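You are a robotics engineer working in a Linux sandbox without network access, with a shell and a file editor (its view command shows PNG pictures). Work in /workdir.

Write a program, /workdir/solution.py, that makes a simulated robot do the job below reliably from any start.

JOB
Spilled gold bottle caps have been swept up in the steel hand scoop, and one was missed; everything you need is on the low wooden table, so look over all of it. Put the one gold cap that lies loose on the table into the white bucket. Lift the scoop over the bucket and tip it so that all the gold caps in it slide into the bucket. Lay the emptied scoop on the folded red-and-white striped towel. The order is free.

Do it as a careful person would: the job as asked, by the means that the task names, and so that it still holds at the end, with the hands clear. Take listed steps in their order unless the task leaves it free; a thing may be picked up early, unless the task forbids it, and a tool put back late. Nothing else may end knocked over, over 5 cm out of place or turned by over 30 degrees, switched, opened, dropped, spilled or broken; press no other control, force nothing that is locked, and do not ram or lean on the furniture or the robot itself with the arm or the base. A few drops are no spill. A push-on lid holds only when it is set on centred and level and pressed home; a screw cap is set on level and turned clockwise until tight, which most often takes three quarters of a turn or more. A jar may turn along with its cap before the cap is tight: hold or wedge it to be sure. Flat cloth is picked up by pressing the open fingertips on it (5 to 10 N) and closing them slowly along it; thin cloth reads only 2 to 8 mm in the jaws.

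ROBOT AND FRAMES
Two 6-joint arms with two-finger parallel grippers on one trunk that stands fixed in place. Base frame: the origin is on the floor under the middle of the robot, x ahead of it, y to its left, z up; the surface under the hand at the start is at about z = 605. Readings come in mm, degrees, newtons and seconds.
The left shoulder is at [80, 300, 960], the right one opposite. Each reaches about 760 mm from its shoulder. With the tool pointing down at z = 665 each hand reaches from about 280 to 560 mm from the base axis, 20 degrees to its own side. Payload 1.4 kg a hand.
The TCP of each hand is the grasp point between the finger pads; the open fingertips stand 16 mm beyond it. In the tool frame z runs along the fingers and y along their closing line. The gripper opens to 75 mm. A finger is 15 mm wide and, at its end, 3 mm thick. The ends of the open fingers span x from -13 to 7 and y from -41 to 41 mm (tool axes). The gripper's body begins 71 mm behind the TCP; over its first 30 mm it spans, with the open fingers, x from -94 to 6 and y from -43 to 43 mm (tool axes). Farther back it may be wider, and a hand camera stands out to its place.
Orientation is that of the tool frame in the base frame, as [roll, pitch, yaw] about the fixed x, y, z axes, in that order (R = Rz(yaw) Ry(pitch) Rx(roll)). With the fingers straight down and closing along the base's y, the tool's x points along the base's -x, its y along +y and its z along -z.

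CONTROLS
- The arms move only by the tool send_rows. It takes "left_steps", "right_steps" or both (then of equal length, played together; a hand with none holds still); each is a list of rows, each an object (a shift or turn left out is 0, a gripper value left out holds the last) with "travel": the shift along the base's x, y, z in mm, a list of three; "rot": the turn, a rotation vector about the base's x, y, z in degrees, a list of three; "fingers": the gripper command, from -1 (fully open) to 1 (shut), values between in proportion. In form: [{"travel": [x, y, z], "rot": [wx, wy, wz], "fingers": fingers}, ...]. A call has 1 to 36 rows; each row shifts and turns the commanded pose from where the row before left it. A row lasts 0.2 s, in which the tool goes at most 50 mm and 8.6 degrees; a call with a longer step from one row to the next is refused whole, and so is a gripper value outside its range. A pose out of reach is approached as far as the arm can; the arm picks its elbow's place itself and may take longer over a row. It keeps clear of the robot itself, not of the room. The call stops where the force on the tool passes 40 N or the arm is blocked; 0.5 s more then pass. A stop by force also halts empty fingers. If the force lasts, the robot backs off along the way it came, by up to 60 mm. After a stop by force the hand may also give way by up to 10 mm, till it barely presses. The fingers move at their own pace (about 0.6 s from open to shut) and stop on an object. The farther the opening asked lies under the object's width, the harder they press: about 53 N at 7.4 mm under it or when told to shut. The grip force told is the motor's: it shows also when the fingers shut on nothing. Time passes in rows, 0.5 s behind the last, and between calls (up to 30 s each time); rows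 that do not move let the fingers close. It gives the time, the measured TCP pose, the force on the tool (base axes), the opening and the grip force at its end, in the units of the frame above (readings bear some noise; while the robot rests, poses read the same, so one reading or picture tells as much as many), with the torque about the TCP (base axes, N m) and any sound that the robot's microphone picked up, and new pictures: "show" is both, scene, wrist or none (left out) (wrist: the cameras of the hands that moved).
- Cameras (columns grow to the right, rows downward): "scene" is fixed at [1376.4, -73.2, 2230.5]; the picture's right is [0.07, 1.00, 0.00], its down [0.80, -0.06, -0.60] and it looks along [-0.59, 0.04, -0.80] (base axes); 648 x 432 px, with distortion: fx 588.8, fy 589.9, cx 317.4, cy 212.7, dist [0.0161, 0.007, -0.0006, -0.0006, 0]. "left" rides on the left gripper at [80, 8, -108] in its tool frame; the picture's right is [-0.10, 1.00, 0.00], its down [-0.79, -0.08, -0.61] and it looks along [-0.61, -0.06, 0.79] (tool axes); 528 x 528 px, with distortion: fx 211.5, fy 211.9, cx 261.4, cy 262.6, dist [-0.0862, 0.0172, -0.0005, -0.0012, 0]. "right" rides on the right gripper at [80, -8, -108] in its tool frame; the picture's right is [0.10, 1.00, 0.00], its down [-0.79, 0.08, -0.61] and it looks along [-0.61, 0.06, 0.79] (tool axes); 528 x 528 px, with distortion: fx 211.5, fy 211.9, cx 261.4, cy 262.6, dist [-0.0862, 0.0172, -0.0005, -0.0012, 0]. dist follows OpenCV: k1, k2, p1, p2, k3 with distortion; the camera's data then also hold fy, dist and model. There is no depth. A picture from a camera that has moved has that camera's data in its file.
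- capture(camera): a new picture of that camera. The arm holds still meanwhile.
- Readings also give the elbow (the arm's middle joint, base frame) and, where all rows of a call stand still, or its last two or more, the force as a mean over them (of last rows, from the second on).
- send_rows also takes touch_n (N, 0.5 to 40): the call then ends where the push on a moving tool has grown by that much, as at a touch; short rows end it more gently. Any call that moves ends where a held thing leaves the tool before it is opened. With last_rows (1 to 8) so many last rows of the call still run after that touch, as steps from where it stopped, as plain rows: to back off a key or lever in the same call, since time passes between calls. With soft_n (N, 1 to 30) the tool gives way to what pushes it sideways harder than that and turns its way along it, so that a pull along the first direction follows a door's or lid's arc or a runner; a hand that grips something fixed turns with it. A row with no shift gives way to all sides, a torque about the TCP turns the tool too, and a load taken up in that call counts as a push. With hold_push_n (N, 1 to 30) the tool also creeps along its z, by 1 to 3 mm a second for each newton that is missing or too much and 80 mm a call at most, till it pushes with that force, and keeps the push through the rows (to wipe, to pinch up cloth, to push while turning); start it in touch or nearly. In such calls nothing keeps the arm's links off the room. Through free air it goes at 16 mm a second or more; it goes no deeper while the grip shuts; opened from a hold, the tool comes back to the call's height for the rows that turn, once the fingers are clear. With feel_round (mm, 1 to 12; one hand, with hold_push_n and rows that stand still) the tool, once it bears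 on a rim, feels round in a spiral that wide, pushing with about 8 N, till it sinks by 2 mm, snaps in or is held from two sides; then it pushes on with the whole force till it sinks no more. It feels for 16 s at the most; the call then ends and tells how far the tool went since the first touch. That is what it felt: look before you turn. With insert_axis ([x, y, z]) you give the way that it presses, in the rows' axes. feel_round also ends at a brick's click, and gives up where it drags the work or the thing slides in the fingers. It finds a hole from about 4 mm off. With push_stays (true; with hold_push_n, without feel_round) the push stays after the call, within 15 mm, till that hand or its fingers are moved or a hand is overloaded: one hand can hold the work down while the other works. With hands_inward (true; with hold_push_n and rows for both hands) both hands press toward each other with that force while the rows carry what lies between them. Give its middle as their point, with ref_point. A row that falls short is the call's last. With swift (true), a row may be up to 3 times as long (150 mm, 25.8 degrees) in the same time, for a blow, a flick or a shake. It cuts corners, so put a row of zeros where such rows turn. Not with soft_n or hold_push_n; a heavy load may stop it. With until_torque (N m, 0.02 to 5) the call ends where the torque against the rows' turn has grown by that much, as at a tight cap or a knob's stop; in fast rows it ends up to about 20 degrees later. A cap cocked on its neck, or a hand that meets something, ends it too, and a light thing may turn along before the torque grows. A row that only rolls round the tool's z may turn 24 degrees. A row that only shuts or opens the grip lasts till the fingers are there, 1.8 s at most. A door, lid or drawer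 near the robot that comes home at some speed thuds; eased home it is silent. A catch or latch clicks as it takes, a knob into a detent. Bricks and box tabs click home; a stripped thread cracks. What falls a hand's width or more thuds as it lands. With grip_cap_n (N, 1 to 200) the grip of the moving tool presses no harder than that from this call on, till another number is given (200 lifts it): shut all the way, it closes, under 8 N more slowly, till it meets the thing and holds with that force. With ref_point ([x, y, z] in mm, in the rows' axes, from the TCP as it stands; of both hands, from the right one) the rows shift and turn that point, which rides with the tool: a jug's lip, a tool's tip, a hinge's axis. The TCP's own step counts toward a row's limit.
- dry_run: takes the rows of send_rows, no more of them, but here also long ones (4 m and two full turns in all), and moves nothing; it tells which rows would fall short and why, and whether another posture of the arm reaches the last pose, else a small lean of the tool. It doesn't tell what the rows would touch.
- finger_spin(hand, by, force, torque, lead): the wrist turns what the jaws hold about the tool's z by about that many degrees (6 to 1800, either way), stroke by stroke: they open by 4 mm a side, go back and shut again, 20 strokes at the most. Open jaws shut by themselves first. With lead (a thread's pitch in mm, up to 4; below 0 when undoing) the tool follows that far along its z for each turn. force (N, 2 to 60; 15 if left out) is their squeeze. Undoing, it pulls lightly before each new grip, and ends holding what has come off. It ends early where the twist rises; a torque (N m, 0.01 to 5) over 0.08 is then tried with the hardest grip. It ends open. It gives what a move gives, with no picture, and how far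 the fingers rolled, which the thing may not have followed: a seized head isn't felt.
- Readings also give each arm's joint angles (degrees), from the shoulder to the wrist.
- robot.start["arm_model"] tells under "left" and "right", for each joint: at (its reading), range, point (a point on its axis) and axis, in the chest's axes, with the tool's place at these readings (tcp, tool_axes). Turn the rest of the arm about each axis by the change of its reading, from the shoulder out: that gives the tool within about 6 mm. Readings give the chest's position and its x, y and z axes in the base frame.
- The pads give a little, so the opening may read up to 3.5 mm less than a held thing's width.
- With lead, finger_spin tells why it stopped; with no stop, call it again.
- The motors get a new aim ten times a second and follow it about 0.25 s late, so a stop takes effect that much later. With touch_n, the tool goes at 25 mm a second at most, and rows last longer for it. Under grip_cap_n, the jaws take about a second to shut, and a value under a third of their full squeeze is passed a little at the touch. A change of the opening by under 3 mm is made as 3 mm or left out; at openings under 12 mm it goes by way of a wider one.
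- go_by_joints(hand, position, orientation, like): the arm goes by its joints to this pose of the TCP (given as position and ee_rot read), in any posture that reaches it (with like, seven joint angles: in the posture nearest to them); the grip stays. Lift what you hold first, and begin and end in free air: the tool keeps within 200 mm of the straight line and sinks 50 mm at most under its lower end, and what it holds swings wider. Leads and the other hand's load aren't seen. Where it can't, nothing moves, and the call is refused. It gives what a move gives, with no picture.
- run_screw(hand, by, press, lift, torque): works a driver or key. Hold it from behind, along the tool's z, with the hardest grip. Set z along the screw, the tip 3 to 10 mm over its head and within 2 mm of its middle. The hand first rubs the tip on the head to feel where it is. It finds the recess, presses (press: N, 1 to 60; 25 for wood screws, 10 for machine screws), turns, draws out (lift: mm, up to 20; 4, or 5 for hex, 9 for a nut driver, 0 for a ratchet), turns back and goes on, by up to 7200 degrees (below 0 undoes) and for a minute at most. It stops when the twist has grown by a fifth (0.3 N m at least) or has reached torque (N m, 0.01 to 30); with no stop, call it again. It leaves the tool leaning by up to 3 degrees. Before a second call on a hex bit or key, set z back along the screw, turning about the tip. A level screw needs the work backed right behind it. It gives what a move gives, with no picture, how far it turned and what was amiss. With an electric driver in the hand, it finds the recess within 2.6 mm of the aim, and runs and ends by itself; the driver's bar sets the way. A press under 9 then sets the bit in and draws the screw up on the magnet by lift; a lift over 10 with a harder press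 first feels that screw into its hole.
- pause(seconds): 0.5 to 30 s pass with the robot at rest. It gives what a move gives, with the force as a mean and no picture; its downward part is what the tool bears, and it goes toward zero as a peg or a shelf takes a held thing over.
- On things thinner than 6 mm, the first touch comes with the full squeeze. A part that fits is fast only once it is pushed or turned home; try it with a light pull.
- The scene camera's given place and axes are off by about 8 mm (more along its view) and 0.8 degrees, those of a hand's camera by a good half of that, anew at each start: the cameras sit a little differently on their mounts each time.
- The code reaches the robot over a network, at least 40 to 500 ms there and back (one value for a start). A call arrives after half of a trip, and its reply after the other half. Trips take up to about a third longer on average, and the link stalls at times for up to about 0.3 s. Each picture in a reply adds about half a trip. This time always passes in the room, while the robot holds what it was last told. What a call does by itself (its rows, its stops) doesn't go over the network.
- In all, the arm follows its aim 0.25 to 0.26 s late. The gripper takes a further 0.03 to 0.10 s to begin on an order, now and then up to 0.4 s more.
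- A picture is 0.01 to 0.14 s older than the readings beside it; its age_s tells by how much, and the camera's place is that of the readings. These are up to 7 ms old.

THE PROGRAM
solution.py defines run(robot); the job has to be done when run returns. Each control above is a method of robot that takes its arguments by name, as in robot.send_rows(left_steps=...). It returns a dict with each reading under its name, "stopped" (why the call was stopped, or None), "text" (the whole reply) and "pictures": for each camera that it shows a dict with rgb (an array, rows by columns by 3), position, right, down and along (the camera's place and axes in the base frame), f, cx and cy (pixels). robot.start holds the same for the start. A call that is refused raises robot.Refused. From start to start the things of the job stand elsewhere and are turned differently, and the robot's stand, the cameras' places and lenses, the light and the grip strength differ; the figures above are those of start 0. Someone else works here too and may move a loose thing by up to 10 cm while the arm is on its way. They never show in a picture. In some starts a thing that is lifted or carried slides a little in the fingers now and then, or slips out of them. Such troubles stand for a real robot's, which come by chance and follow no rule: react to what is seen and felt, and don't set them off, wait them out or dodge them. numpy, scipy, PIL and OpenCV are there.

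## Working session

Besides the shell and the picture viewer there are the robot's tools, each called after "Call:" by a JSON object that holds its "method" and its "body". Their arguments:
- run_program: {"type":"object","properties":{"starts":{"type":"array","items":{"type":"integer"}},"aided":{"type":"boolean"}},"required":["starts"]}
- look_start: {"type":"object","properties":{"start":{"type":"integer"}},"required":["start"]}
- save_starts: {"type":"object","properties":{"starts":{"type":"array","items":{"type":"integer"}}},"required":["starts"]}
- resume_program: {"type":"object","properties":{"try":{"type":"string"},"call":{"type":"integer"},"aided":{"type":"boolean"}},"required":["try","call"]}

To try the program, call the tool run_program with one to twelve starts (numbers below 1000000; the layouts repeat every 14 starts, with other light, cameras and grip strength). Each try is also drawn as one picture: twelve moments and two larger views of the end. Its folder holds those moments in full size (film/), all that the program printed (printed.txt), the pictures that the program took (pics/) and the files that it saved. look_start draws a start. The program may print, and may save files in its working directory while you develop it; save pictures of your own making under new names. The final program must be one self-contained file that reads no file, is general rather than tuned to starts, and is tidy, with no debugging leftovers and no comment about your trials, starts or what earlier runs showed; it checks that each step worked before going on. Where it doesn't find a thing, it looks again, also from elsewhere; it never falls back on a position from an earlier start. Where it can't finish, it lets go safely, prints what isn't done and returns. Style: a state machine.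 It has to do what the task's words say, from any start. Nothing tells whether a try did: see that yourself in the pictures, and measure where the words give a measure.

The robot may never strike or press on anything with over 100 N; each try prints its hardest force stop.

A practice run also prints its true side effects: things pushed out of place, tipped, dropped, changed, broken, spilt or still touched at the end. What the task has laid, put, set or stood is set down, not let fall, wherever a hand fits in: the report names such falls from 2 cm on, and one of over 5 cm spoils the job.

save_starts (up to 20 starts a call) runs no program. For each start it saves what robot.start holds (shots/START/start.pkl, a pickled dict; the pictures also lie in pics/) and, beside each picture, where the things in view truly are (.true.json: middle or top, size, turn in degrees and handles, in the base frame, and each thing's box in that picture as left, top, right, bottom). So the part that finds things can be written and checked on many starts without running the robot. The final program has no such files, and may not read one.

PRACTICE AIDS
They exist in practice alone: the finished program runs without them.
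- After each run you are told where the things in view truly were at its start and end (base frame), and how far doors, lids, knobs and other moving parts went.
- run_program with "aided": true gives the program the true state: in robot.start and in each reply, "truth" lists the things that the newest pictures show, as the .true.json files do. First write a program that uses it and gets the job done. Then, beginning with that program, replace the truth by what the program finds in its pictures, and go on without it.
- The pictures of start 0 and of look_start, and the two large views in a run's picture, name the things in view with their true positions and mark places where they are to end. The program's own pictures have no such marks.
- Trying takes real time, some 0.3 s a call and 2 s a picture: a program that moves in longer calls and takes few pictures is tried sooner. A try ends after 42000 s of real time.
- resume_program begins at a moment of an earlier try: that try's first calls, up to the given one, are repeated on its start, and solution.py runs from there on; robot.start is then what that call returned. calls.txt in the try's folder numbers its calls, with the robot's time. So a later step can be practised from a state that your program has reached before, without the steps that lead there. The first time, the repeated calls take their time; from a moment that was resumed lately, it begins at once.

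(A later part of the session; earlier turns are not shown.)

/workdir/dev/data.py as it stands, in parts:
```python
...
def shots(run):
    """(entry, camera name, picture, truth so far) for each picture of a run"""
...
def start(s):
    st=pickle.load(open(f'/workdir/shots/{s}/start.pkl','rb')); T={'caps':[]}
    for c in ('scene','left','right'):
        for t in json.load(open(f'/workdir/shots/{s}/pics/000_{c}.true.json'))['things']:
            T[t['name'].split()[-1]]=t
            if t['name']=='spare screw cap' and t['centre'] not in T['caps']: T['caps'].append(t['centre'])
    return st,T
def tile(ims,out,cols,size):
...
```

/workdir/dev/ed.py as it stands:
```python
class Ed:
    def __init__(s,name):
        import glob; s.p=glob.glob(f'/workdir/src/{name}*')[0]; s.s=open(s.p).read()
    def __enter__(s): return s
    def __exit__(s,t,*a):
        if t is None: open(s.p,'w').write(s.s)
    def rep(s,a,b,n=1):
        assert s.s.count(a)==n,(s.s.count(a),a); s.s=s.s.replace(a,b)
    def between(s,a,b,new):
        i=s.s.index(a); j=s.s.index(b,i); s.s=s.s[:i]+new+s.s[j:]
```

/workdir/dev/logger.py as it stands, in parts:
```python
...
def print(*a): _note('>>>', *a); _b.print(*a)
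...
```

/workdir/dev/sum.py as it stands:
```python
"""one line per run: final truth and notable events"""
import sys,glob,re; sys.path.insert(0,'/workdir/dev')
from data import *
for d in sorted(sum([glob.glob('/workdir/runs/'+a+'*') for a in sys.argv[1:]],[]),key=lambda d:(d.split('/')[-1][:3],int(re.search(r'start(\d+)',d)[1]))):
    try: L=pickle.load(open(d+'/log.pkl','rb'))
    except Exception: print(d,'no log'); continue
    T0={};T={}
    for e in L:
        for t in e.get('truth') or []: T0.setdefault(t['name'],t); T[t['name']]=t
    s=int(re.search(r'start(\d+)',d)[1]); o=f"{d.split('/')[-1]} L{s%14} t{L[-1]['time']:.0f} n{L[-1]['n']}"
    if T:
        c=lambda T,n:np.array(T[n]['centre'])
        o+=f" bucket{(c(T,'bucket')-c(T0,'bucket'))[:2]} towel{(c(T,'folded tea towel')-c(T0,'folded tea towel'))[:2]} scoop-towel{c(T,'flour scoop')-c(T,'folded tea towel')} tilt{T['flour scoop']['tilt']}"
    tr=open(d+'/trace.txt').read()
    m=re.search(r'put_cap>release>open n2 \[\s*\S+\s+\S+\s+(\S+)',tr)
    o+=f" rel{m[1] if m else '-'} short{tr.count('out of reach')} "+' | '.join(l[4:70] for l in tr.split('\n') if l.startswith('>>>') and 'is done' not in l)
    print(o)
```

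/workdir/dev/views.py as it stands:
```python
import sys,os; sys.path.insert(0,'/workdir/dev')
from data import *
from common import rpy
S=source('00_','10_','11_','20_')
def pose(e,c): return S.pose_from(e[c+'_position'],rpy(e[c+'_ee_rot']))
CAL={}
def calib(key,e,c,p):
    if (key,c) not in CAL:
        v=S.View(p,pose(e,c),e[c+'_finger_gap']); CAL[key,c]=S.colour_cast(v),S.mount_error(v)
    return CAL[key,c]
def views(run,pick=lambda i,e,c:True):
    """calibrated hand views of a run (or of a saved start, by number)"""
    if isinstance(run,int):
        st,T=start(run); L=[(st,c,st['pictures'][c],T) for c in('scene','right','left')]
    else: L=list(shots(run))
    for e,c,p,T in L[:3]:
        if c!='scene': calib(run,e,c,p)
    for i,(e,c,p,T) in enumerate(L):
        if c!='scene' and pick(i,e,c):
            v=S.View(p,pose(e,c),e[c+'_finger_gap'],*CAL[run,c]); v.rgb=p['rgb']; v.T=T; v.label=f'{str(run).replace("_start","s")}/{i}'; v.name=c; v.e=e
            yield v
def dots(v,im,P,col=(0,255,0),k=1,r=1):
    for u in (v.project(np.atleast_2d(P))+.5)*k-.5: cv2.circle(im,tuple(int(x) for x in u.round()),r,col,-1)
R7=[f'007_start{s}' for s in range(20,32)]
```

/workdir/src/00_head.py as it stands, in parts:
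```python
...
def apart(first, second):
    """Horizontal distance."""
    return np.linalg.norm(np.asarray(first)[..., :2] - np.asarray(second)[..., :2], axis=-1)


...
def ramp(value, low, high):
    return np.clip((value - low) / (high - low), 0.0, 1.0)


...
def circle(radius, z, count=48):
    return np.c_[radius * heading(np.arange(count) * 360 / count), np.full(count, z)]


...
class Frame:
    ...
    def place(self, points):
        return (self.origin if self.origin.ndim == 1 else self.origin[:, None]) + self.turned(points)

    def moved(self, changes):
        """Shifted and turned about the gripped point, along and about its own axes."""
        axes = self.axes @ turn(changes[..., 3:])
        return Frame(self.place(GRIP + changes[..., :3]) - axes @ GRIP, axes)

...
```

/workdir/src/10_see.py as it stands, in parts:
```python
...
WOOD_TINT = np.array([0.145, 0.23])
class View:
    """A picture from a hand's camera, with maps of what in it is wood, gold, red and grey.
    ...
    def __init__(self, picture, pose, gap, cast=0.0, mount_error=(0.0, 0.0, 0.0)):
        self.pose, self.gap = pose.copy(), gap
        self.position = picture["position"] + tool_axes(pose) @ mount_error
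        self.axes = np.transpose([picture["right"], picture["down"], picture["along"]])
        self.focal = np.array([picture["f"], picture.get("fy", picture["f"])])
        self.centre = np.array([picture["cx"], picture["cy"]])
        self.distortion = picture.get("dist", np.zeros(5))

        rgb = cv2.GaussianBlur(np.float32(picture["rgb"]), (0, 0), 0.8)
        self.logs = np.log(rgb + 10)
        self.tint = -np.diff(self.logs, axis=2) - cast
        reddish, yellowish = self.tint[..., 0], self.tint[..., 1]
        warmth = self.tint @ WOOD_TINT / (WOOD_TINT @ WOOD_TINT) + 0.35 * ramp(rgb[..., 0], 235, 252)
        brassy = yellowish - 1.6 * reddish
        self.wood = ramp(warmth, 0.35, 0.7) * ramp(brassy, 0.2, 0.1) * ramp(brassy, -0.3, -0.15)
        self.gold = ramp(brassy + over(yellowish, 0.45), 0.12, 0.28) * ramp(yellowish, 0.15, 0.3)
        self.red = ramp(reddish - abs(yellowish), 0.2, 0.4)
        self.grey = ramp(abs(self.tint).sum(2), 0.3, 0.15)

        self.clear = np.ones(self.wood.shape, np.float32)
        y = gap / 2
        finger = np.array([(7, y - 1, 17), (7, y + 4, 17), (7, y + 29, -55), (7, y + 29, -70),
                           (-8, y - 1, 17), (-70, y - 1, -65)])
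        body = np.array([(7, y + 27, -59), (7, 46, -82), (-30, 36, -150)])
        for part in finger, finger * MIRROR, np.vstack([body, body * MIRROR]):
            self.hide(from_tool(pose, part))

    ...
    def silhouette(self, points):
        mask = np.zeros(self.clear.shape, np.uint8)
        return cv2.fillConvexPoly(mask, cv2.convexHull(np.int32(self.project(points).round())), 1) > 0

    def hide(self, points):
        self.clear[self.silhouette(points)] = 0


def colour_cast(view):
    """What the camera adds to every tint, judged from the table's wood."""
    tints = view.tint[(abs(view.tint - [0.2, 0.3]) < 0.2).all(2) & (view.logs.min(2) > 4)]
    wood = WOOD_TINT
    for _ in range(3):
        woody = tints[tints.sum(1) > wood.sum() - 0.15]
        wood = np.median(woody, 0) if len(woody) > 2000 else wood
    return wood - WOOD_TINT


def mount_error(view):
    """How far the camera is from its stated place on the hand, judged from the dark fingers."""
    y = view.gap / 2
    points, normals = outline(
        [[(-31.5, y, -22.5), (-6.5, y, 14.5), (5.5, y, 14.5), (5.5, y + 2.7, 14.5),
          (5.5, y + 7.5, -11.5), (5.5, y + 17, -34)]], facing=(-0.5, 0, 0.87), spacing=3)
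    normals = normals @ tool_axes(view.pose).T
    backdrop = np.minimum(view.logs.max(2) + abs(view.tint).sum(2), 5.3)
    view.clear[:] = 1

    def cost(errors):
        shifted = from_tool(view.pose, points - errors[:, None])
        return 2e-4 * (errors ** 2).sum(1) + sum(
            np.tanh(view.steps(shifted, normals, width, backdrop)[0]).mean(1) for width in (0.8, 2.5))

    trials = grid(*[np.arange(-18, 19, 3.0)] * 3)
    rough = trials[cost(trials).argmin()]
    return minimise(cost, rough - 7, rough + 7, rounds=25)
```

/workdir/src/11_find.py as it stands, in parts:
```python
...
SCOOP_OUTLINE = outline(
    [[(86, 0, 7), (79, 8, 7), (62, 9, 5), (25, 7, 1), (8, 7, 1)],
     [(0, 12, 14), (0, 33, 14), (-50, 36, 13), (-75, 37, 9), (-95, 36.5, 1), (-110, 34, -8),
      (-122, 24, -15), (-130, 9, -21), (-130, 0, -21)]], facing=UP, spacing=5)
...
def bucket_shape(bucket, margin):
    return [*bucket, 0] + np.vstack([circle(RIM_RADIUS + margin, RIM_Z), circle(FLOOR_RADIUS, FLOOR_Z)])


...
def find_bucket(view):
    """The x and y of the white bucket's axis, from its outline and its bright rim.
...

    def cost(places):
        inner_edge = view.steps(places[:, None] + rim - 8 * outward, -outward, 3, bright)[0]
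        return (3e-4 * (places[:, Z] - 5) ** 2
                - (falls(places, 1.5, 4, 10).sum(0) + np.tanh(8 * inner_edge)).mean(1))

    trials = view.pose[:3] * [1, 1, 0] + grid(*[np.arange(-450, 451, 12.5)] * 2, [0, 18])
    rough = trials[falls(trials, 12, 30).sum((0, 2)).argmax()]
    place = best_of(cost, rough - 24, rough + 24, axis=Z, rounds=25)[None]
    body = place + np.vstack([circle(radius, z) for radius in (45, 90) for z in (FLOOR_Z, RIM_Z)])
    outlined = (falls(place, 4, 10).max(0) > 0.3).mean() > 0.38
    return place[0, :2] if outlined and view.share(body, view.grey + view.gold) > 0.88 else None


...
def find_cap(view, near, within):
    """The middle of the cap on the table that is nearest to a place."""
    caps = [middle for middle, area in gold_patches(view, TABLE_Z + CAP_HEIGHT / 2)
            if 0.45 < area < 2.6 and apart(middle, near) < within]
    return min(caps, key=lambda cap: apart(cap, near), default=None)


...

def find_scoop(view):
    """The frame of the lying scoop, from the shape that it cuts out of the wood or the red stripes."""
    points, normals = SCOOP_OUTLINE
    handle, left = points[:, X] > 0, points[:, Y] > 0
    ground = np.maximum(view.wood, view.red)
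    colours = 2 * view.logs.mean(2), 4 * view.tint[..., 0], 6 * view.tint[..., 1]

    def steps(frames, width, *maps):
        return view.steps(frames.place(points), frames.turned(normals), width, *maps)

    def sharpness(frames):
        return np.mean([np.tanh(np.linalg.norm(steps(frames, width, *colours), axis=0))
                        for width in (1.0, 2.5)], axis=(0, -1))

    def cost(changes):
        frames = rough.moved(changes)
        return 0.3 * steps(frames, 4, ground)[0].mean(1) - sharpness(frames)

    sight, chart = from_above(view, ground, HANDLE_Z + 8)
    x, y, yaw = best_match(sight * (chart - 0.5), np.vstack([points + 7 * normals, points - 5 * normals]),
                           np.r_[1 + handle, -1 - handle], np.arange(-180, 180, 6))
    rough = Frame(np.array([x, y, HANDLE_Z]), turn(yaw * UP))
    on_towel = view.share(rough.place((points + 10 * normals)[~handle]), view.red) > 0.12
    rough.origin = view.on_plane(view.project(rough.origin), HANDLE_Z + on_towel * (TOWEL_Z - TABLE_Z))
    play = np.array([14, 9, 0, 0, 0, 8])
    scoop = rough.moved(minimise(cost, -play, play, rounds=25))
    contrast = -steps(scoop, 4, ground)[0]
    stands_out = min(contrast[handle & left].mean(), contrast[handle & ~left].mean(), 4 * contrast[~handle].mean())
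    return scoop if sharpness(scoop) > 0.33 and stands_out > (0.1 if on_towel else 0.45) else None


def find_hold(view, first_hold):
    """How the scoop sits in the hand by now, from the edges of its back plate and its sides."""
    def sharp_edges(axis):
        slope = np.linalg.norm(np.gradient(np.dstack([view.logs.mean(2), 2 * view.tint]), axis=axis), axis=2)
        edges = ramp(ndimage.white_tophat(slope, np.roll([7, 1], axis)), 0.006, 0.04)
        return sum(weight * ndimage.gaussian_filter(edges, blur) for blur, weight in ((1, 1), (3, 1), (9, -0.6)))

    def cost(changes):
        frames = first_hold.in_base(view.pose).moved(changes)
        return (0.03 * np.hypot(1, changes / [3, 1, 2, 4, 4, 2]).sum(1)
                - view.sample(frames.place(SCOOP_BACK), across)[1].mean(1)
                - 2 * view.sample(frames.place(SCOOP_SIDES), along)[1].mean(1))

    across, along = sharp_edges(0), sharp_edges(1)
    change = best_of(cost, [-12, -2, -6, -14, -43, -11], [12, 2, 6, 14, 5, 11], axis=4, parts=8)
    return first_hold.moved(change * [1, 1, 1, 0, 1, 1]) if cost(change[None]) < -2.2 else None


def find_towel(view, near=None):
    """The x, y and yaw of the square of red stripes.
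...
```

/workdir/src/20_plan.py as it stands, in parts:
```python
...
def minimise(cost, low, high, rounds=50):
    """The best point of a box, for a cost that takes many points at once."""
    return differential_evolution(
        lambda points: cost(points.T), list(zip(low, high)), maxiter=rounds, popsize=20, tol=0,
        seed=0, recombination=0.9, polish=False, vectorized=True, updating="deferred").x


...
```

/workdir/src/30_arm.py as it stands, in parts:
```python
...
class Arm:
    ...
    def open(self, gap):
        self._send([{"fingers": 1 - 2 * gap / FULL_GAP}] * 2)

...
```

```bash
cd /workdir && python3 dev/sum.py 012 2>&1 | cut -c1-260; ls runs/012_* | head -40
```

```text
012_start35 L7 t225 n140 bucket[0. 0.] towel[0. 0.] scoop-towel[-7. -5. 29.] tilt1 rel- short0 PICK_CAP: the cap is no longer there | PICK_CAP: the arm does not get at the cap | PICK_CAP: the arm does not get at the cap | PICK_CAP: the arm does not get at the 
012_start38 L10 t371 n228 bucket[ 24. -68.] towel[0. 0.] scoop-towel[110. 139.  13.] tilt0 rel- short0 PICK_CAP: the arm does not get at the cap | PICK_CAP: the cap is no longer there | PICK_CAP: the cap is no longer there | PICK_CAP: the cap is no longer ther
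012_start39 L11 t501 n325 bucket[-12.   6.] towel[ -7. -12.] scoop-towel[  2. -12.  29.] tilt4 rel630.8 short0 PICK_SCOOP: the fingers are not round it | POUR: stopped in row 8 (left hand): the held thing left the tool | PICK_CAP: the fingers did not close on 
012_start40 L12 t472 n288 bucket[-20.   9.] towel[0. 0.] scoop-towel[14. 29. 30.] tilt21 rel634.2 short0 POUR: stopped in row 9 (left hand): the held thing left the tool | PICK_SCOOP: the fingers are not round it | LAY_SCOOP: the towel is no longer there
012_start41 L13 t425 n248 bucket[84. -9.] towel[0. 0.] scoop-towel[110. 140.  13.] tilt0 rel639.9 short0 SURVEY: the scoop is not to be seen | SURVEY: the scoop is not to be seen | SURVEY: the scoop is not to be seen | SURVEY: the scoop is not to be seen | SUR
012_start42 L0 t185 n112 bucket[0. 0.] towel[0. 0.] scoop-towel[-11.   5.  29.] tilt1 rel630.4 short0 
012_start43 L1 t166 n106 bucket[-1.  1.] towel[0. 0.] scoop-towel[12. 10. 29.] tilt0 rel626.5 short0 
012_start44 L2 t290 n189 bucket[0. 0.] towel[0. 0.] scoop-towel[ 3.  5. 29.] tilt2 rel633. short0 PICK_SCOOP: the fingers are not round it | PICK_SCOOP: the fingers are not round it | PICK_SCOOP: the fingers are not round it
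012_start45 L3 t172 n105 bucket[1. 0.] towel[0. 0.] scoop-towel[ 5.  3. 29.] tilt0 rel636.2 short0 
012_start46 L4 t184 n112 bucket[0. 0.] towel[0. 0.] scoop-towel[-13. -22.  29.] tilt4 rel630.8 short0 
012_start47 L5 t313 n210 bucket[28. 36.] towel[0. 0.] scoop-towel[110. 140.  13.] tilt0 rel641.1 short0 PICK_SCOOP: the fingers are not round it | PICK_SCOOP: the fingers are not round it | PICK_SCOOP: the fingers are not round it | PICK_SCOOP: the fingers are
012_start48 L6 t172 n106 bucket[0. 1.] towel[0. 0.] scoop-towel[10.  1. 29.] tilt3 rel625.9 short0 
runs/012_start35:
calls.txt
film
film.png
log.pkl
pics
printed.txt
solution.py
trace.txt

runs/012_start38:
calls.txt
film
film.png
log.pkl
pics
printed.txt
solution.py
trace.txt

runs/012_start39:
calls.txt
film
film.png
log.pkl
pics
printed.txt
solution.py
trace.txt

runs/012_start40:
calls.txt
film
film.png
log.pkl
pics
printed.txt
solution.py
trace.txt
```

```bash
cd /workdir && dev/pr 012_start47 190 | grep -n "" | sed -n '95,175p'
```

```text
95: find_bucket [570.6 -8.3]
96:#61 t103.3 l pick_scoop>grasp>approach n8 [580.9 258.3 771.3 1.9 10.9 -0.2] F[1, -0.8, 0.8] g62.1/0.1 
97:#62 capture right pic24 pick_scoop>grasp>approach>follow_bucket
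98: find_bucket [570.8 -7.9]
99:#63 capture left pic25 pick_scoop>grasp>approach
100: find_scoop (([537.1, 253.7, 630 ]), ([2.2, 0 , 0 ]))
101:#64 t106.8 l pick_scoop>grasp>approach n8 [567.6 255.9 667.6 2.1 10.8 -0.2] F[-1.2, 1.2, 0.7] g62.1/0.1 
102:#65 capture left pic26 pick_scoop>grasp>approach
103: find_scoop (([522.7, 257.1, 630 ]), ([2.1, 0 , 0 ]))
104:#66 t108.6 l pick_scoop>grasp>approach n3 [547.9 257.6 656.7 2.1 9.6 -0.1] F[11.7, -1, -6.2] g62.1/0.1 
105:#67 t109.7 l pick_scoop>grasp>lower n2 [560.8 257.5 661.9 2.1 11.5 -0.3] F[-6.1, 0.9, 2.8] g62.1/0 
106:#68 t110.7 l pick_scoop>grasp>lower n2 [552.6 258.9 651.5 2.3 10.8 -0.2] F[3.3, -0.4, 0.5] g62.1/0.1 
107:#69 t111.8 l pick_scoop>grasp>lower n2 [549.8 258.6 643.1 2.2 10.4 -0.2] F[-11.6, 0.4, 5.2] g62.1/0.1 
108:#70 t112.8 l pick_scoop>grasp>lower n2 [554.2 257.5 637.5 2.2 11 -0.2] F[-6.9, 1.2, 2.4] g62.1/0 
109:#71 t113.9 l pick_scoop>grasp>lower n2 [553.9 258.2 635.8 2.2 10.9 -0.2] F[-1.1, 0.6, 2.6] g62.1/0.1 
110:#72 t114.9 l pick_scoop>grasp>lower n2 [553.3 259.1 631.4 2.3 10.9 -0.2] F[2.2, -0.4, 0.7] g62.1/0 
111:#73 capture left pic27 pick_scoop>grasp
112: find_scoop (([539.4, 261.3, 630 ]), ([1.6, 0 , 0 ]))
113:>>> PICK_SCOOP: the fingers are not round it
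114:#74 t119.8 l recover>retreat n18 [558.8 263 925.2 1.9 14.4 -0.2] F[14.9, -0.7, 2.5] g62.1/0.1 
115:#75 t122.4 l survey>search>look_for>travel n10 [332 328.4 957.4 0.3 4.8 0.1] F[3.9, 0.1, 1.2] g62.1/0.1 
116:#76 capture left pic28 survey>search>look_for
117: find_bucket [603.5 -10.1]
118:#77 capture left pic29 survey>look_for
119: find_scoop (([549.8, 259.1, 630 ]), ([2.5, 0 , 0 ]))
120:#78 t126.7 r survey>look_for>travel n12 [ 329.1 -329.5 959.6 0.2 5.1 0.3] F[-0.9, 0.2, -1.2] g41.7/0.1 
121:#79 capture right pic30 survey>look_for
122: find_cap None
123:#80 capture left pic31 survey>look_for
124: find_cap None
125:#81 t130.2 r pick_scoop>post_watcher>travel n12 [ 370 -299.7 1045.6 50.7 47.4 0.4] F[-1.7, 2.4, -3.4] g41.7/0 
126:#82 capture right pic32 pick_scoop>post_watcher
127: find_bucket [571 -9.1]
128:#83 t134 l pick_scoop>measure_bucket>travel n13 [493.8 55.7 949.8 -29.2 17.9 0 ] F[-11.1, 6.4, -4.5] g62.1/0.2 
129:#84 capture left pic33 pick_scoop>measure_bucket
130: find_bucket [588.7 -40.6]
131:#85 t135.8 l pick_scoop>open n2 [494.5 54.8 952.2 -29.2 18.3 0 ] F[-8.1, 4.6, -3.1] g62.1/0 
132:#86 t138.5 l pick_scoop>grasp>approach>travel n9 [556.6 258.2 935.4 1.6 15.1 -0.8] F[-11.6, 0.9, -3.5] g62.1/0 
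133:#87 capture right pic34 pick_scoop>grasp>approach>follow_bucket
134: find_bucket [571.4 -8.2]
135:#88 t141.3 l pick_scoop>grasp>approach n8 [582.2 259.9 772 2.1 11.2 -0.4] F[-0.2, -0.6, 2.3] g62.1/0.1 
136:#89 capture right pic35 pick_scoop>grasp>approach>follow_bucket
137: find_bucket [571.1 -8.3]
138:#90 capture left pic36 pick_scoop>grasp>approach
139: find_scoop (([536.7, 254.9, 630 ]), ([2.6, 0 , 0 ]))
140:#91 t144.7 l pick_scoop>grasp>approach n8 [567.1 257.9 668.3 2.2 10.6 -0.4] F[-7.7, 0.7, 3.4] g62.1/0.1 
141:#92 capture left pic37 pick_scoop>grasp>approach
142: find_scoop (([522.5, 257.9, 630 ]), ([1.7, 0 , 0 ]))
143:#93 t146.6 l pick_scoop>grasp>approach n3 [546.9 259.9 654.9 1.9 9.3 0 ] F[7.3, 0.2, -3.2] g62.1/0.1 
144:#94 t147.6 l pick_scoop>grasp>lower n2 [560.3 257.7 663.3 1.8 11.4 -0.3] F[-5.3, 0.9, 3.1] g62.1/0 
145:#95 t148.7 l pick_scoop>grasp>lower n2 [558.7 258.1 663.6 1.9 11 -0.2] F[-4.7, -0.2, -0.4] g62.1/0.1 
146:#96 capture left pic38 pick_scoop>grasp
147: find_scoop (([521.5, 258.4, 630 ]), ([1.7, 0 , 0 ]))
148:>>> PICK_SCOOP: the fingers are not round it
149:#97 t153.1 l recover>retreat n16 [556.6 259.8 928.2 2.2 14.3 -0.8] F[9.3, -0.4, 2.4] g62.1/0.1 
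150:#98 t155.8 l survey>search>look_for>travel n10 [332.6 329.9 958.2 0.3 4.7 0.1] F[4.9, -1.1, 1.5] g62.1/0.1 
151:#99 capture left pic39 survey>search>look_for
152: find_bucket [604.4 -8.6]
153:#100 capture left pic40 survey>look_for
154: find_scoop (([550.1, 260.3, 630 ]), ([2.4, 0 , 0 ]))
155:#101 t160 r survey>look_for>travel n12 [ 328.5 -330.5 960.2 0.1 5.4 0.1] F[-4, -0.5, -1.7] g41.7/0 
156:#102 capture right pic41 survey>look_for
157: find_cap None
158:#103 capture left pic42 survey>look_for
159: find_cap None
160:#104 t163.5 r pick_scoop>post_watcher>travel n12 [ 369.8 -300.2 1046.7 50.9 47.5 0.3] F[-0.4, 1.3, -0.9] g41.7/0 
161:#105 capture right pic43 pick_scoop>post_watcher
162: find_bucket [570.8 -7.9]
163:#106 t167.4 l pick_scoop>measure_bucket>travel n13 [495.1 54.5 951 -29.1 18.2 0 ] F[-11.8, 5.9, -4.2] g62.1/0 
164:#107 capture left pic44 pick_scoop>measure_bucket
165: find_bucket [591.3 -42.1]
166:#108 t169 l pick_scoop>open n2 [495.4 54.3 951.5 -29.1 18.3 0 ] F[-8.8, 5.1, -4.3] g62.1/0 
167:#109 t171.7 l pick_scoop>grasp>approach>travel n9 [564.4 260.9 937.4 1.2 16.6 -0.9] F[-12.8, 1.3, -4.1] g62.1/0.1 
168:#110 capture right pic45 pick_scoop>grasp>approach>follow_bucket
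169: find_bucket [571.1 -8.8]
170:#111 t174.6 l pick_scoop>grasp>approach n8 [583.3 259.9 772.9 2.2 11.2 -0.1] F[5, 0.2, 1.1] g62.1/0.1 
171:#112 capture right pic46 pick_scoop>grasp>approach>follow_bucket
172: find_bucket [570.8 -9.3]
173:#113 capture left pic47 pick_scoop>grasp>approach
174: find_scoop (([537.1, 254.6, 630 ]), ([2.6, 0 , 0 ]))
175:#114 t178.2 l pick_scoop>grasp>approach n8 [569.9 257.1 670.9 2.4 10.9 -0.1] F[-9.6, 1.3, 3.7] g62.1/0 
```

```bash
cd /workdir && cat > dev/t_scoop_low.py <<'EOF'
import sys; sys.path.insert(0,'/workdir/dev')
from views import *
ims=[]
for run,idx in (('012_start47',(25,26,27)),('012_start44',None)):
    vs=list(views(run,lambda i,e,c: c=='left' and 'pick_scoop>grasp' in e['tag'] and (idx is None or i in idx)))[:3]
    for v in vs:
        s=S.find_scoop(v); im=v.rgb.copy()
        if s is not None: dots(v,im,s.place(S.SCOOP_OUTLINE[0])); print(v.label,v.pose,s.origin)
        ims.append((v.label,im))
tile(ims,'/tmp/o.png',3,480)
EOF
python3 dev/t_scoop_low.py
```

```text
012s47/25 [580.9 258.3 771.3   1.9  10.9  -0.2] [537.5 253.3 630. ]
012s47/26 [567.6 255.9 667.6   2.1  10.8  -0.2] [523.  256.7 630. ]
012s47/27 [553.3 259.1 631.4   2.3  10.9  -0.2] [539.7 260.9 630. ]
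012s44/24 [514.5 313.1 772.3  -1.4   5.9   0.2] [479.5 316.  630. ]
012s44/25 [507.9 313.9 667.6  -1.2   5.3   0.2] [470.3 316.2 630. ]
012s44/26 [494.8 315.9 631.6  -1.6   4.9   0.2] [481.6 315.2 630. ]
```

View /tmp/o.png

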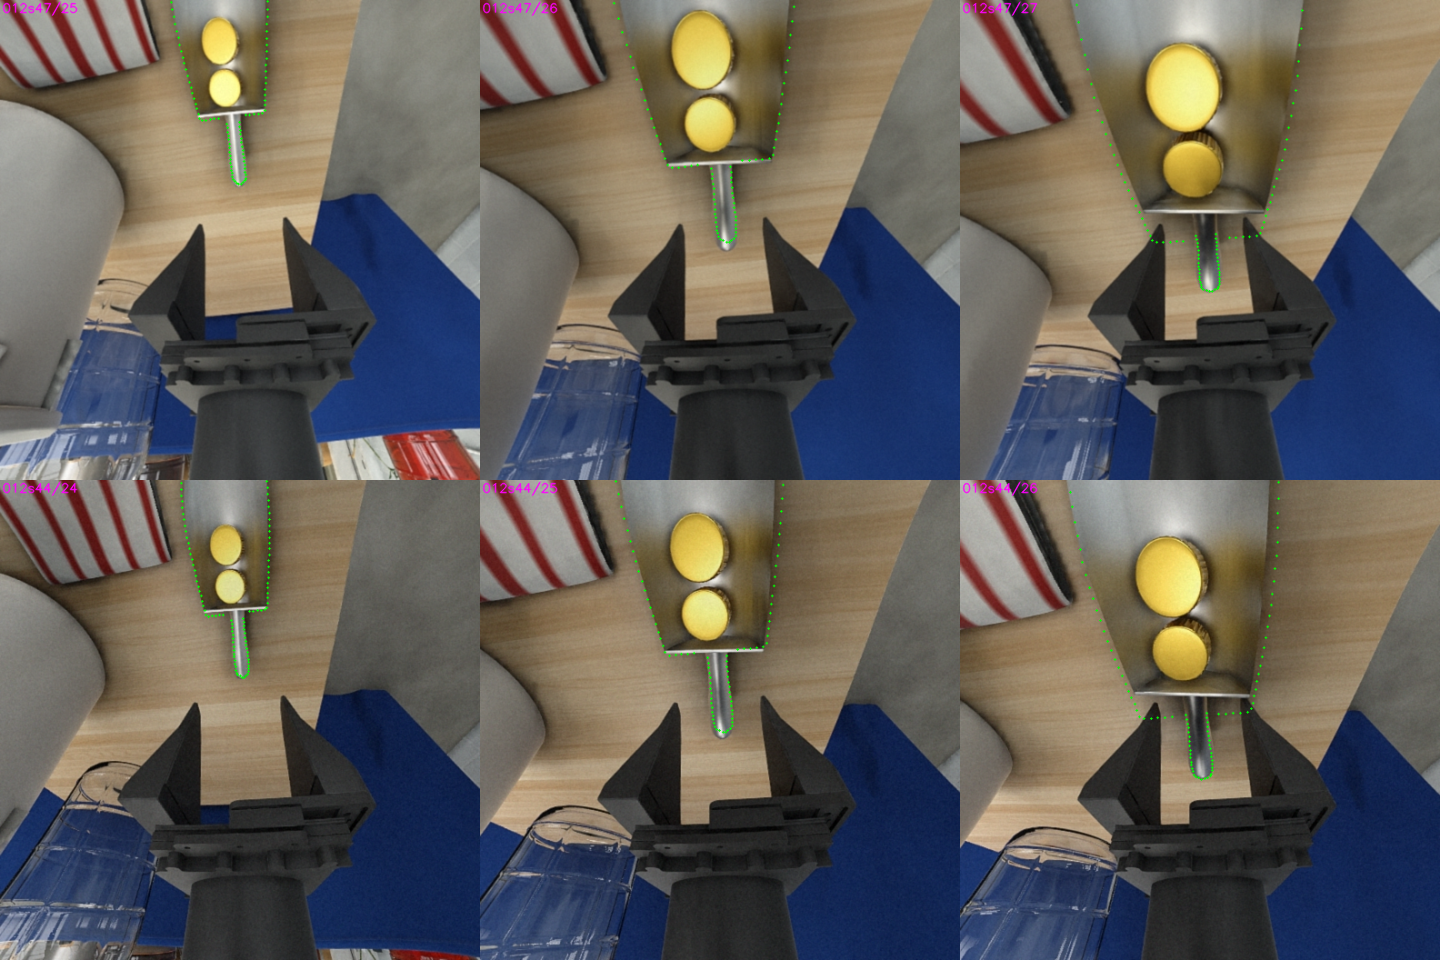

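```bash
cd /workdir && cat > dev/t_scoop_z.py <<'EOF'
import sys; sys.path.insert(0,'/workdir/dev')
from views import *
import inspect,time
src=open('/workdir/src/11_find.py').read()
i=src.index('def find_scoop'); j=src.index('def find_hold')
new=src[i:j].replace('def find_scoop','def find_scoop2').replace('play = np.array([14, 9, 0, 0, 0, 8])','play = np.array([25, 9, 10, 0, 0, 8])').replace('- sharpness(frames)\n','- sharpness(frames) + 3e-4*changes[:,2]**2\n').replace('rounds=25','rounds=35')
exec(new,S.__dict__)
for run in sorted(glob.glob('/workdir/runs/01[02]_*')):
    run=run.split('/')[-1]
    vs=list(views(run,lambda i,e,c: c=='left' and 'pick_scoop>grasp' in e['tag']))[:3]
    a=[S.find_scoop(v) for v in vs]; b=[S.find_scoop2(v) for v in vs]
    f=lambda L:' '.join('None' if s is None else '%.0f,%.0f,%.0f'%tuple(s.origin) for s in L)
    print(run,'|',f(a),'|',f(b))
EOF
python3 dev/t_scoop_z.py
```

```text
010_start24 | 567,255,630 568,259,630 571,262,630 | 566,255,632 572,259,629 572,262,629
010_start31 | 468,259,630 469,263,630 469,264,630 | 467,259,632 468,264,631 469,264,629
010_start32 | 477,262,630 470,261,630 467,261,630 | 479,262,626 472,260,625 470,260,625
010_start33 | 536,253,630 526,257,630 520,262,630 | 536,253,631 525,257,628 522,261,626
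010_start34 | 472,259,630 469,261,630 467,264,630 | 472,259,630 470,261,627 470,263,626
010_start35 | 466,313,630 468,312,630 468,311,630 | 466,313,629 469,311,628 475,311,627
010_start36 | 470,258,630 471,262,630 468,264,630 | 470,258,631 472,262,630 469,263,628
010_start37 | 518,212,630 520,215,630 519,216,630 | 518,212,631 520,215,629 519,216,630
012_start35 | 465,315,630 467,312,630 469,310,630 | 465,315,629 469,311,626 472,310,627
012_start38 | 567,260,630 571,262,630 572,264,630 | 567,260,633 571,262,630 573,264,628
012_start39 | 524,262,630 519,263,630 518,264,630 | 524,262,630 519,263,628 521,264,626
012_start40 | 510,262,630 516,264,630 519,265,630 | 510,262,631 516,264,631 519,264,629
012_start41 |  | 
012_start42 | 517,270,630 517,271,630 522,267,630 | 517,270,629 517,271,630 522,267,627
012_start43 | 478,214,630 471,216,630 478,212,630 | 477,214,631 473,216,626 475,212,625
012_start44 | 480,316,630 470,316,630 482,315,630 | 481,316,627 473,315,625 474,315,623
012_start45 | 466,261,630 468,263,630 472,264,630 | 466,261,632 468,263,630 472,264,629
012_start46 | 477,261,630 470,262,630 466,261,630 | 478,261,626 472,261,625 471,260,623
012_start47 | 537,253,630 523,257,630 540,261,630 | 537,253,629 525,257,626 527,261,625
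012_start48 | 473,260,630 468,262,630 467,263,630 | 473,260,630 474,262,629 478,263,628
```

```bash
cd /workdir && python3 - <<'EOF'
import sys; sys.path.insert(0,'dev')
from ed import Ed
with Ed('11') as e:
    e.rep("return 0.3 * steps(frames, 4, ground)[0].mean(1) - sharpness(frames)","return 0.3 * steps(frames, 4, ground)[0].mean(1) - sharpness(frames) + 3e-4 * changes[:, Z] ** 2")
    e.rep("""    play = np.array([14, 9, 0, 0, 0, 8])
    scoop = rough.moved(minimise(cost, -play, play, rounds=25))""","""    play = np.array([25, 9, 10, 0, 0, 8])
    scoop = rough.moved(minimise(cost, -play, play, rounds=35))""")
with Ed('30') as e:
    e.rep("        for _ in range(20):\n            height","        for count in range(20):\n            height")
    e.rep("if pressed > 14 or (pressed > 5 and height - self.pose[Z] < 1.5):","stalled = count > 0 and height - self.pose[Z] < 1.5\n            if pressed > (6 if stalled else 14):")
EOF
cat > dev/t_cast.py <<'EOF'
import sys; sys.path.insert(0,'/workdir/dev')
from views import *
def firsts():
    for s in list(range(20))+list(range(32,52)):
        st,T=start(s)
        for c in('right','left'): yield f'{s}{c[0]}',st,c,st['pictures'][c],T
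    for r in R7:
        for e,c,p,T in list(shots(r))[:3]:
            if c!='scene': yield r[-2:]+c[0],e,c,p,T
if __name__=='__main__':
    R=[];ims=[]
    for lab,e,c,p,T in firsts():
        v=S.View(p,pose(e,c),e[c+'_finger_gap']); side=1 if c=='left' else -1
        b=T['bucket']['centre'][:2]
        mb=v.silhouette([*b,0]+np.vstack([S.circle(110,850),S.circle(80,640)]))&(v.clear>0)
        tb=np.median(v.tint[mb],0)
        H=np.histogram2d(*v.tint[(v.logs.min(2)>4)&(v.logs.max(2)<5.55)].T,np.arange(-.3,.7,.01))[0]
        ims.append((lab,np.log1p(H)*28))
        R.append([*tb,*S.colour_cast(v)]); print(lab,tb,S.colour_cast(v),end=' | ')
    tile(ims,'/tmp/o.png',13,110)
EOF
python3 dev/t_cast.py
```

```text
0r [0. 0.] [ 0. -0.] | 0l [0. 0.] [ 0. -0.] | 1r [0.  0.1] [0. 0.] | 1l [-0.  0.] [-0.  0.] | 2r [-0.  0.] [-0.  0.] | 2l [-0.  0.] [-0. -0.] | 3r [-0.  0.] [-0. -0.] | 3l [0.  0.1] [-0.  0.] | 4r [-0.  0.] [-0. -0.] | 4l [-0.1 -0. ] [-0.1 -0.1] | 5r [0. 0.] [ 0. -0.] | 5l [-0. -0.] [-0.  -0.1] | 6r [0. 0.] [-0.  0.] | 6l [0. 0.] [ 0. -0.] | 7r [0. 0.] [-0. -0.] | 7l [-0. -0.] [-0.1 -0.1] | 8r [-0.  0.] [-0.  0.] | 8l [-0.  0.] [-0. -0.] | 9r [-0.  0.] [-0.  0.] | 9l [0. 0.] [ 0. -0.] | 10r [0. 0.] [-0.  0.] | 10l [-0.  0.] [-0. -0.] | 11r [0.  0.1] [0. 0.] | 11l [-0.  0.] [-0. -0.] | 12r [0. 0.] [-0. -0.] | 12l [-0.  0.] [-0. -0.] | 13r [-0.  0.] [-0. -0.] | 13l [-0.1  0. ] [-0.1 -0.1] | 14r [0. 0.] [0. 0.] | 14l [-0.  0.] [-0. -0.] | 15r [-0.  0.] [-0. -0.] | 15l [0. 0.] [ 0. -0.] | 16r [0. 0.] [0. 0.] | 16l [-0.  0.] [-0. -0.] | 17r [-0.  0.] [-0. -0.] | 17l [0.1 0.1] [0.1 0. ] | 18r [-0.  0.] [-0. -0.] | 18l [-0.  0.] [-0.  0.] | 19r [-0.  0.] [-0. -0.] | 19l [-0.  0.] [-0. -0.] | 32r [0. 0.] [0. 0.] | 32l [0. 0.] [ 0. -0.] | 33r [-0. -0.] [-0. -0.] | 33l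 [-0. -0.] [-0. -0.] | 34r [0.  0.1] [0. 0.] | 34l [-0.  0.] [-0.  -0.1] | 35r [0. 0.] [ 0. -0.] | 35l [0. 0.] [-0. -0.] | 36r [0. 0.] [0. 0.] | 36l [0. 0.] [0. 0.] | 37r [-0.  0.] [-0. -0.] | 37l [0. 0.] [-0. -0.] | 38r [0. 0.] [0. 0.] | 38l [-0.  0.] [-0.  0.] | 39r [-0. -0.] [-0. -0.] | 39l [0. 0.] [ 0. -0.] | 40r [0. 0.] [0. 0.] | 40l [-0. -0.] [-0.1 -0.1] | 41r [0. 0.] [-0.  0.] | 41l [0.1 0.1] [-0.  -0.1] | 42r [-0.  0.] [-0.  0.] | 42l [-0.  0.] [-0. -0.] | 43r [0. 0.] [0. 0.] | 43l [0. 0.] [ 0. -0.] | 44r [-0.  0.] [-0.  0.] | 44l [0. 0.] [-0. -0.] | 45r [0.  0.1] [0. 0.] | 45l [0. 0.] [-0. -0.] | 46r [-0.1 -0. ] [-0.1 -0. ] | 46l [-0.  0.] [-0.  0.] | 47r [-0. -0.] [-0. -0.] | 47l [-0.  0.] [-0.  0.] | 48r [-0.  0.] [-0. -0.] | 48l [-0.  0.] [-0. -0.] | 49r [0. 0.] [0. 0.] | 49l [-0.  0.] [-0. -0.] | 50r [-0. -0.] [-0. -0.] | 50l [0. 0.] [ 0. -0.] | 51r [ 0. -0.] [-0.  -0.1] | 51l [-0. -0.] [-0.1 -0.1] | 20r [0. 0.] [0. 0.] | 20l [-0. -0.] [-0. -0.] | 21r [-0. -0.] [-0. -0.] | 21l [-0. -0.] [-0. -0.] | 22r [-0.  0.] [-0. -0.] | 22l [-0. -0.] [-0. -0.] | 23r [0. 0.] [0. 0.] | 23l [-0.  0.] [-0. -0.] | 24r [0. 0.] [ 0. -0.] | 24l [-0. -0.] [-0.  -0.1] | 25r [0.1 0.1] [0.1 0. ] | 25l [0. 0.] [-0. -0.] | 26r [ 0. -0.] [-0. -0.] | 26l [-0. -0.] [-0. -0.] | 27r [0.  0.1] [0. 0.] | 27l [0. 0.] [-0. -0.] | 28r [0. 0.] [-0. -0.] | 28l [-0.  0.] [-0. -0.] | 29r [-0.  0.] [-0. -0.] | 29l [-0.  0.] [-0.  -0.1] | 30r [-0.  0.] [-0.  0.] | 30l [-0.  0.] [-0. -0.] | 31r [0.  0.1] [0.  0.1] | 31l [0.  0.1] [0. 0.] | 
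```

View /tmp/o.png

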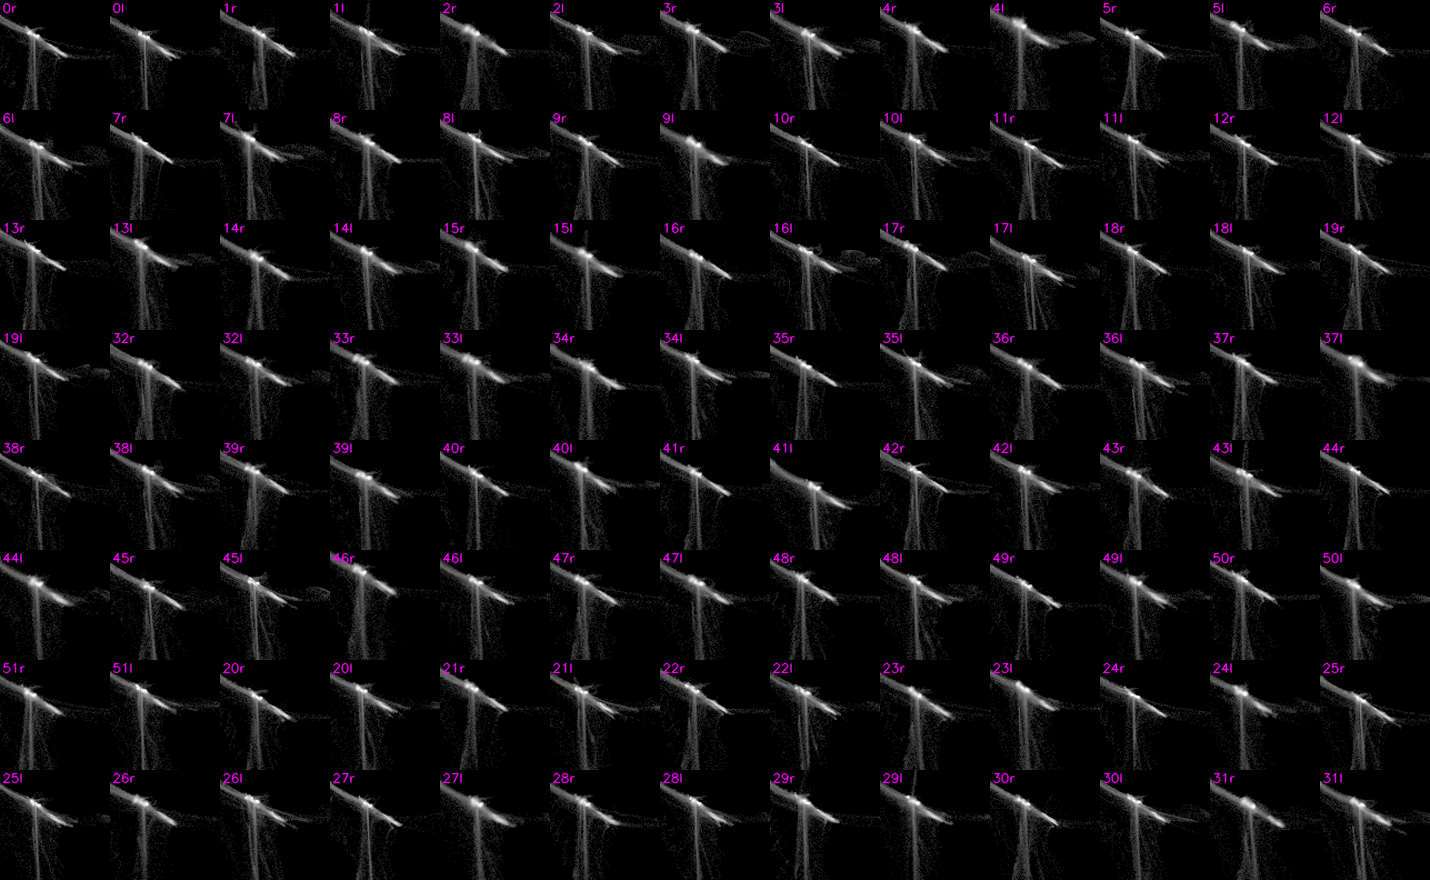

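```bash
cd /workdir && cat > dev/t_cast2.py <<'EOF'
import sys; sys.path.insert(0,'/workdir/dev')
from t_cast import *
from scipy import ndimage
np.set_printoptions(precision=3)
R=[];L=[]
for lab,e,c,p,T in firsts():
    v=S.View(p,pose(e,c),e[c+'_finger_gap'])
    b=T['bucket']['centre'][:2]
    mb=v.silhouette([*b,0]+np.vstack([S.circle(110,850),S.circle(80,640)]))&(v.clear>0)
    tb=np.median(v.tint[mb],0)
    t=v.tint[(v.logs.min(2)>4)&(v.logs.max(2)<5.55)]
    bins=np.arange(-.3,.7,.01)
    H=ndimage.gaussian_filter(np.histogram2d(*t.T,bins)[0],2)
    sc=H*ndimage.shift(ndimage.gaussian_filter(H,2),[-14,-20])
    g=bins[list(np.unravel_index(sc.argmax(),sc.shape))]+.005
    g0=bins[list(np.unravel_index(H.argmax(),sc.shape))]+.005
    w=np.median(t[(abs(t-g-[.16,.22])<[.09,.11]).all(1)],0)
    R.append([*tb,*(g-tb),*(g0-tb),*(w-g),*(S.colour_cast(v)-g),*(w-S.WOOD_TINT-S.colour_cast(v))]); L.append(lab)
R=np.array(R)
for n,k in zip(['bucket','g-bucket','g0-bucket','wood-g','old-g','new-old'],range(0,12,2)):
    x=R[:,k:k+2]; print(n,x.mean(0),x.std(0),x.min(0),x.max(0),L[abs(x-x.mean(0)).sum(1).argmax()])
EOF
python3 dev/t_cast2.py
```

```text
bucket [-0.001  0.021] [0.029 0.024] [-0.098 -0.039] [0.127 0.103] 41l
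g-bucket [0.004 0.017] [0.007 0.014] [-0.019 -0.037] [0.019 0.039] 51l
g0-bucket [0.007 0.022] [0.005 0.01 ] [-0.008  0.004] [0.019 0.044] 39l
wood-g [0.133 0.185] [0.005 0.011] [0.123 0.158] [0.151 0.214] 38r
old-g [-0.015 -0.05 ] [0.013 0.019] [-0.139 -0.209] [-0.002 -0.026] 41l
new-old [0.003 0.005] [0.012 0.016] [-0.004 -0.007] [0.123 0.159] 41l
```

```bash
cd /workdir && python3 - <<'EOF'
import sys; sys.path.insert(0,'dev')
from ed import Ed
with Ed('10') as e:
    e.between("def colour_cast","def mount_error",'''def colour_cast(view):
    """What the camera adds to every tint, judged from the commonest pair of a grey and a wood."""
    tints = view.tint[(view.logs.min(2) > 4) & (view.logs.max(2) < 5.55)]
    bins = np.arange(-0.3, 0.7, 0.01)
    counts = ndimage.gaussian_filter(np.histogram2d(*tints.T, bins)[0], 3)
    pairs = counts * ndimage.shift(counts, -85 * WOOD_TINT)
    grey = bins[list(np.unravel_index(pairs.argmax(), pairs.shape))]
    wood = tints[(abs(tints - grey - WOOD_TINT) < 0.1).all(1)]
    return np.median(wood, 0) - WOOD_TINT if len(wood) > 2000 else np.zeros(2)


''')
    e.rep("self.tint = -np.diff(self.logs, axis=2) - cast","self.tint = -np.diff(self.logs, axis=2) - cast * ramp(rgb.min(2, keepdims=True), 252, 225)")
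EOF
cat > dev/t_all.py <<'EOF'
"""all finders on the first pictures of saved starts"""
import sys; sys.path.insert(0,'/workdir/dev')
from views import *
from multiprocessing import Pool
def one(s):
    o=[]
    for v in views(s):
        T=v.T; b=S.find_bucket(v); tb=np.array(T['bucket']['centre'][:2])
        o.append(f"b{v.name[0]} "+('NONE' if b is None else '%.0f'%np.linalg.norm(b-tb)))
        v.hide(S.bucket_shape(tb if b is None else b,20))
        if v.name=='left':
            sc=S.find_scoop(v); o.append('scoop '+('NONE' if sc is None else '%.0f z%.0f'%(S.apart(sc.place(np.array([-22.,0,0])),T['scoop']['centre']),sc.origin[2])))
            t=S.find_towel(v); o.append('towel '+('NONE' if t is None else '%.0f'%S.apart(t,T['towel']['centre'])))
        else:
            c=S.find_cap(v,v.pose,350); o.append('cap '+('NONE' if c is None else '%.0f'%min(S.apart(c,k) for k in T['caps'])))
    return f'{s}: '+' '.join(o)
if __name__=='__main__':
    with Pool(2) as p: print('\n'.join(p.map(one,[int(a) for a in sys.argv[1:]] or list(range(20))+list(range(32,52)))))
EOF
OMP_NUM_THREADS=1 python3 dev/t_all.py | paste - - ; python3 - <<'EOF'
import sys; sys.path.insert(0,'/workdir/dev')
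from views import *
ims=[]
for run in ('012_start38','012_start41'):
    for v in views(run,lambda i,e,c: i<16 and any(k in e['tag'] for k in('search','bucket','watcher'))):
        b=S.find_bucket(v); print(v.label,v.name,v.e['tag'],b,v.T['bucket']['centre'][:2])
        if b is None: ims+=[(v.label,v.rgb),('grey',v.grey*255),('wood',v.wood*255)]
if ims: tile(ims[:6],'/tmp/o.png',3,400)
EOF
```

```text
0: br 12 cap 5 bl 43 scoop 15 z625 towel 32	1: br 16 cap 8 bl 53 scoop 12 z625 towel 30
2: br 17 cap 7 bl 11 scoop 12 z630 towel 15	3: br 7 cap 8 bl 11 scoop 12 z628 towel 10
4: br 13 cap 12 bl 10 scoop 6 z632 towel 10	5: br 5 cap 8 bl NONE scoop 18 z628 towel 30
6: br 15 cap 10 bl 7 scoop 3 z630 towel 1	7: br 5 cap 16 bl 16 scoop 14 z630 towel 14
8: br 13 cap 15 bl 12 scoop 9 z629 towel 9	9: br 13 cap 6 bl 25 scoop 15 z626 towel 21
10: br 14 cap 20 bl 10 scoop 3 z628 towel 5	11: br 17 cap 10 bl 13 scoop 3 z627 towel 9
12: br 9 cap 13 bl 24 scoop 21 z625 towel 21	13: br 8 cap 8 bl 22 scoop 11 z629 towel 9
14: br 8 cap 6 bl 43 scoop 15 z623 towel 31	15: br 24 cap 10 bl 49 scoop 10 z625 towel 28
16: br 18 cap 8 bl 12 scoop 7 z632 towel 11	17: br 9 cap 8 bl 10 scoop 11 z626 towel 10
18: br 12 cap 12 bl 9 scoop 6 z627 towel 10	19: br 5 cap 7 bl 32 scoop 16 z627 towel 28
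32: br 13 cap 13 bl 11 scoop 7 z628 towel 13	33: br 9 cap 8 bl 19 scoop 16 z630 towel 26
34: br 20 cap 12 bl 6 scoop 3 z632 towel 3	35: br 2 cap 14 bl 14 scoop 14 z628 towel 14
36: br 18 cap 13 bl 7 scoop 6 z631 towel 7	37: br 10 cap 3 bl 20 scoop 13 z624 towel 15
38: br 15 cap 20 bl 13 scoop 3 z627 towel 2	39: br 18 cap 12 bl 13 scoop 1 z630 towel 4
40: br 8 cap 13 bl 23 scoop 22 z622 towel 24	41: br 9 cap 8 bl 28 scoop 9 z633 towel 13
42: br 8 cap 5 bl 44 scoop 16 z624 towel 35	43: br 26 cap 12 bl 51 scoop 9 z625 towel 28
44: br 12 cap 4 bl 9 scoop 7 z630 towel 11	45: br 10 cap 9 bl 13 scoop 11 z628 towel 10
46: br 13 cap 12 bl 11 scoop 5 z627 towel 8	47: br 6 cap 7 bl 21 scoop 18 z631 towel 28
48: br 18 cap 12 bl 5 scoop 2 z629 towel 4	49: br 4 cap 16 bl 15 scoop 12 z628 towel 15
50: br 13 cap 12 bl 9 scoop 8 z632 towel 8	51: br 9 cap 5 bl 23 scoop 13 z624 towel 18
012s38/3 right survey>search>look_for [611.5 -59.2] [600.0, -50.0]
012s38/6 left pick_cap>post_watcher [599.4 -50.8] [600.0, -50.0]
012s38/7 right pick_cap>measure_bucket [632.5 -96.6] [620.0, -112.0]
012s38/8 left pick_cap>grasp>approach>follow_bucket [ 623.6 -121. ] [623.0, -120.0]
012s38/9 left pick_cap>grasp>approach>follow_bucket [ 623.5 -121.5] [623.0, -120.0]
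012s38/10 left pick_cap>grasp>approach>follow_bucket [ 623.6 -122. ] [623.0, -120.0]
012s38/12 right survey>search>look_for None [623.0, -120.0]
012s38/13 left survey>search>look_for [ 626.4 -109.8] [623.0, -120.0]
012s41/3 right survey>search>look_for [513.4 -46.2] [500.0, -50.0]
012s41/15 left pick_cap>post_watcher [507.6 -45. ] [500.0, -50.0]
```

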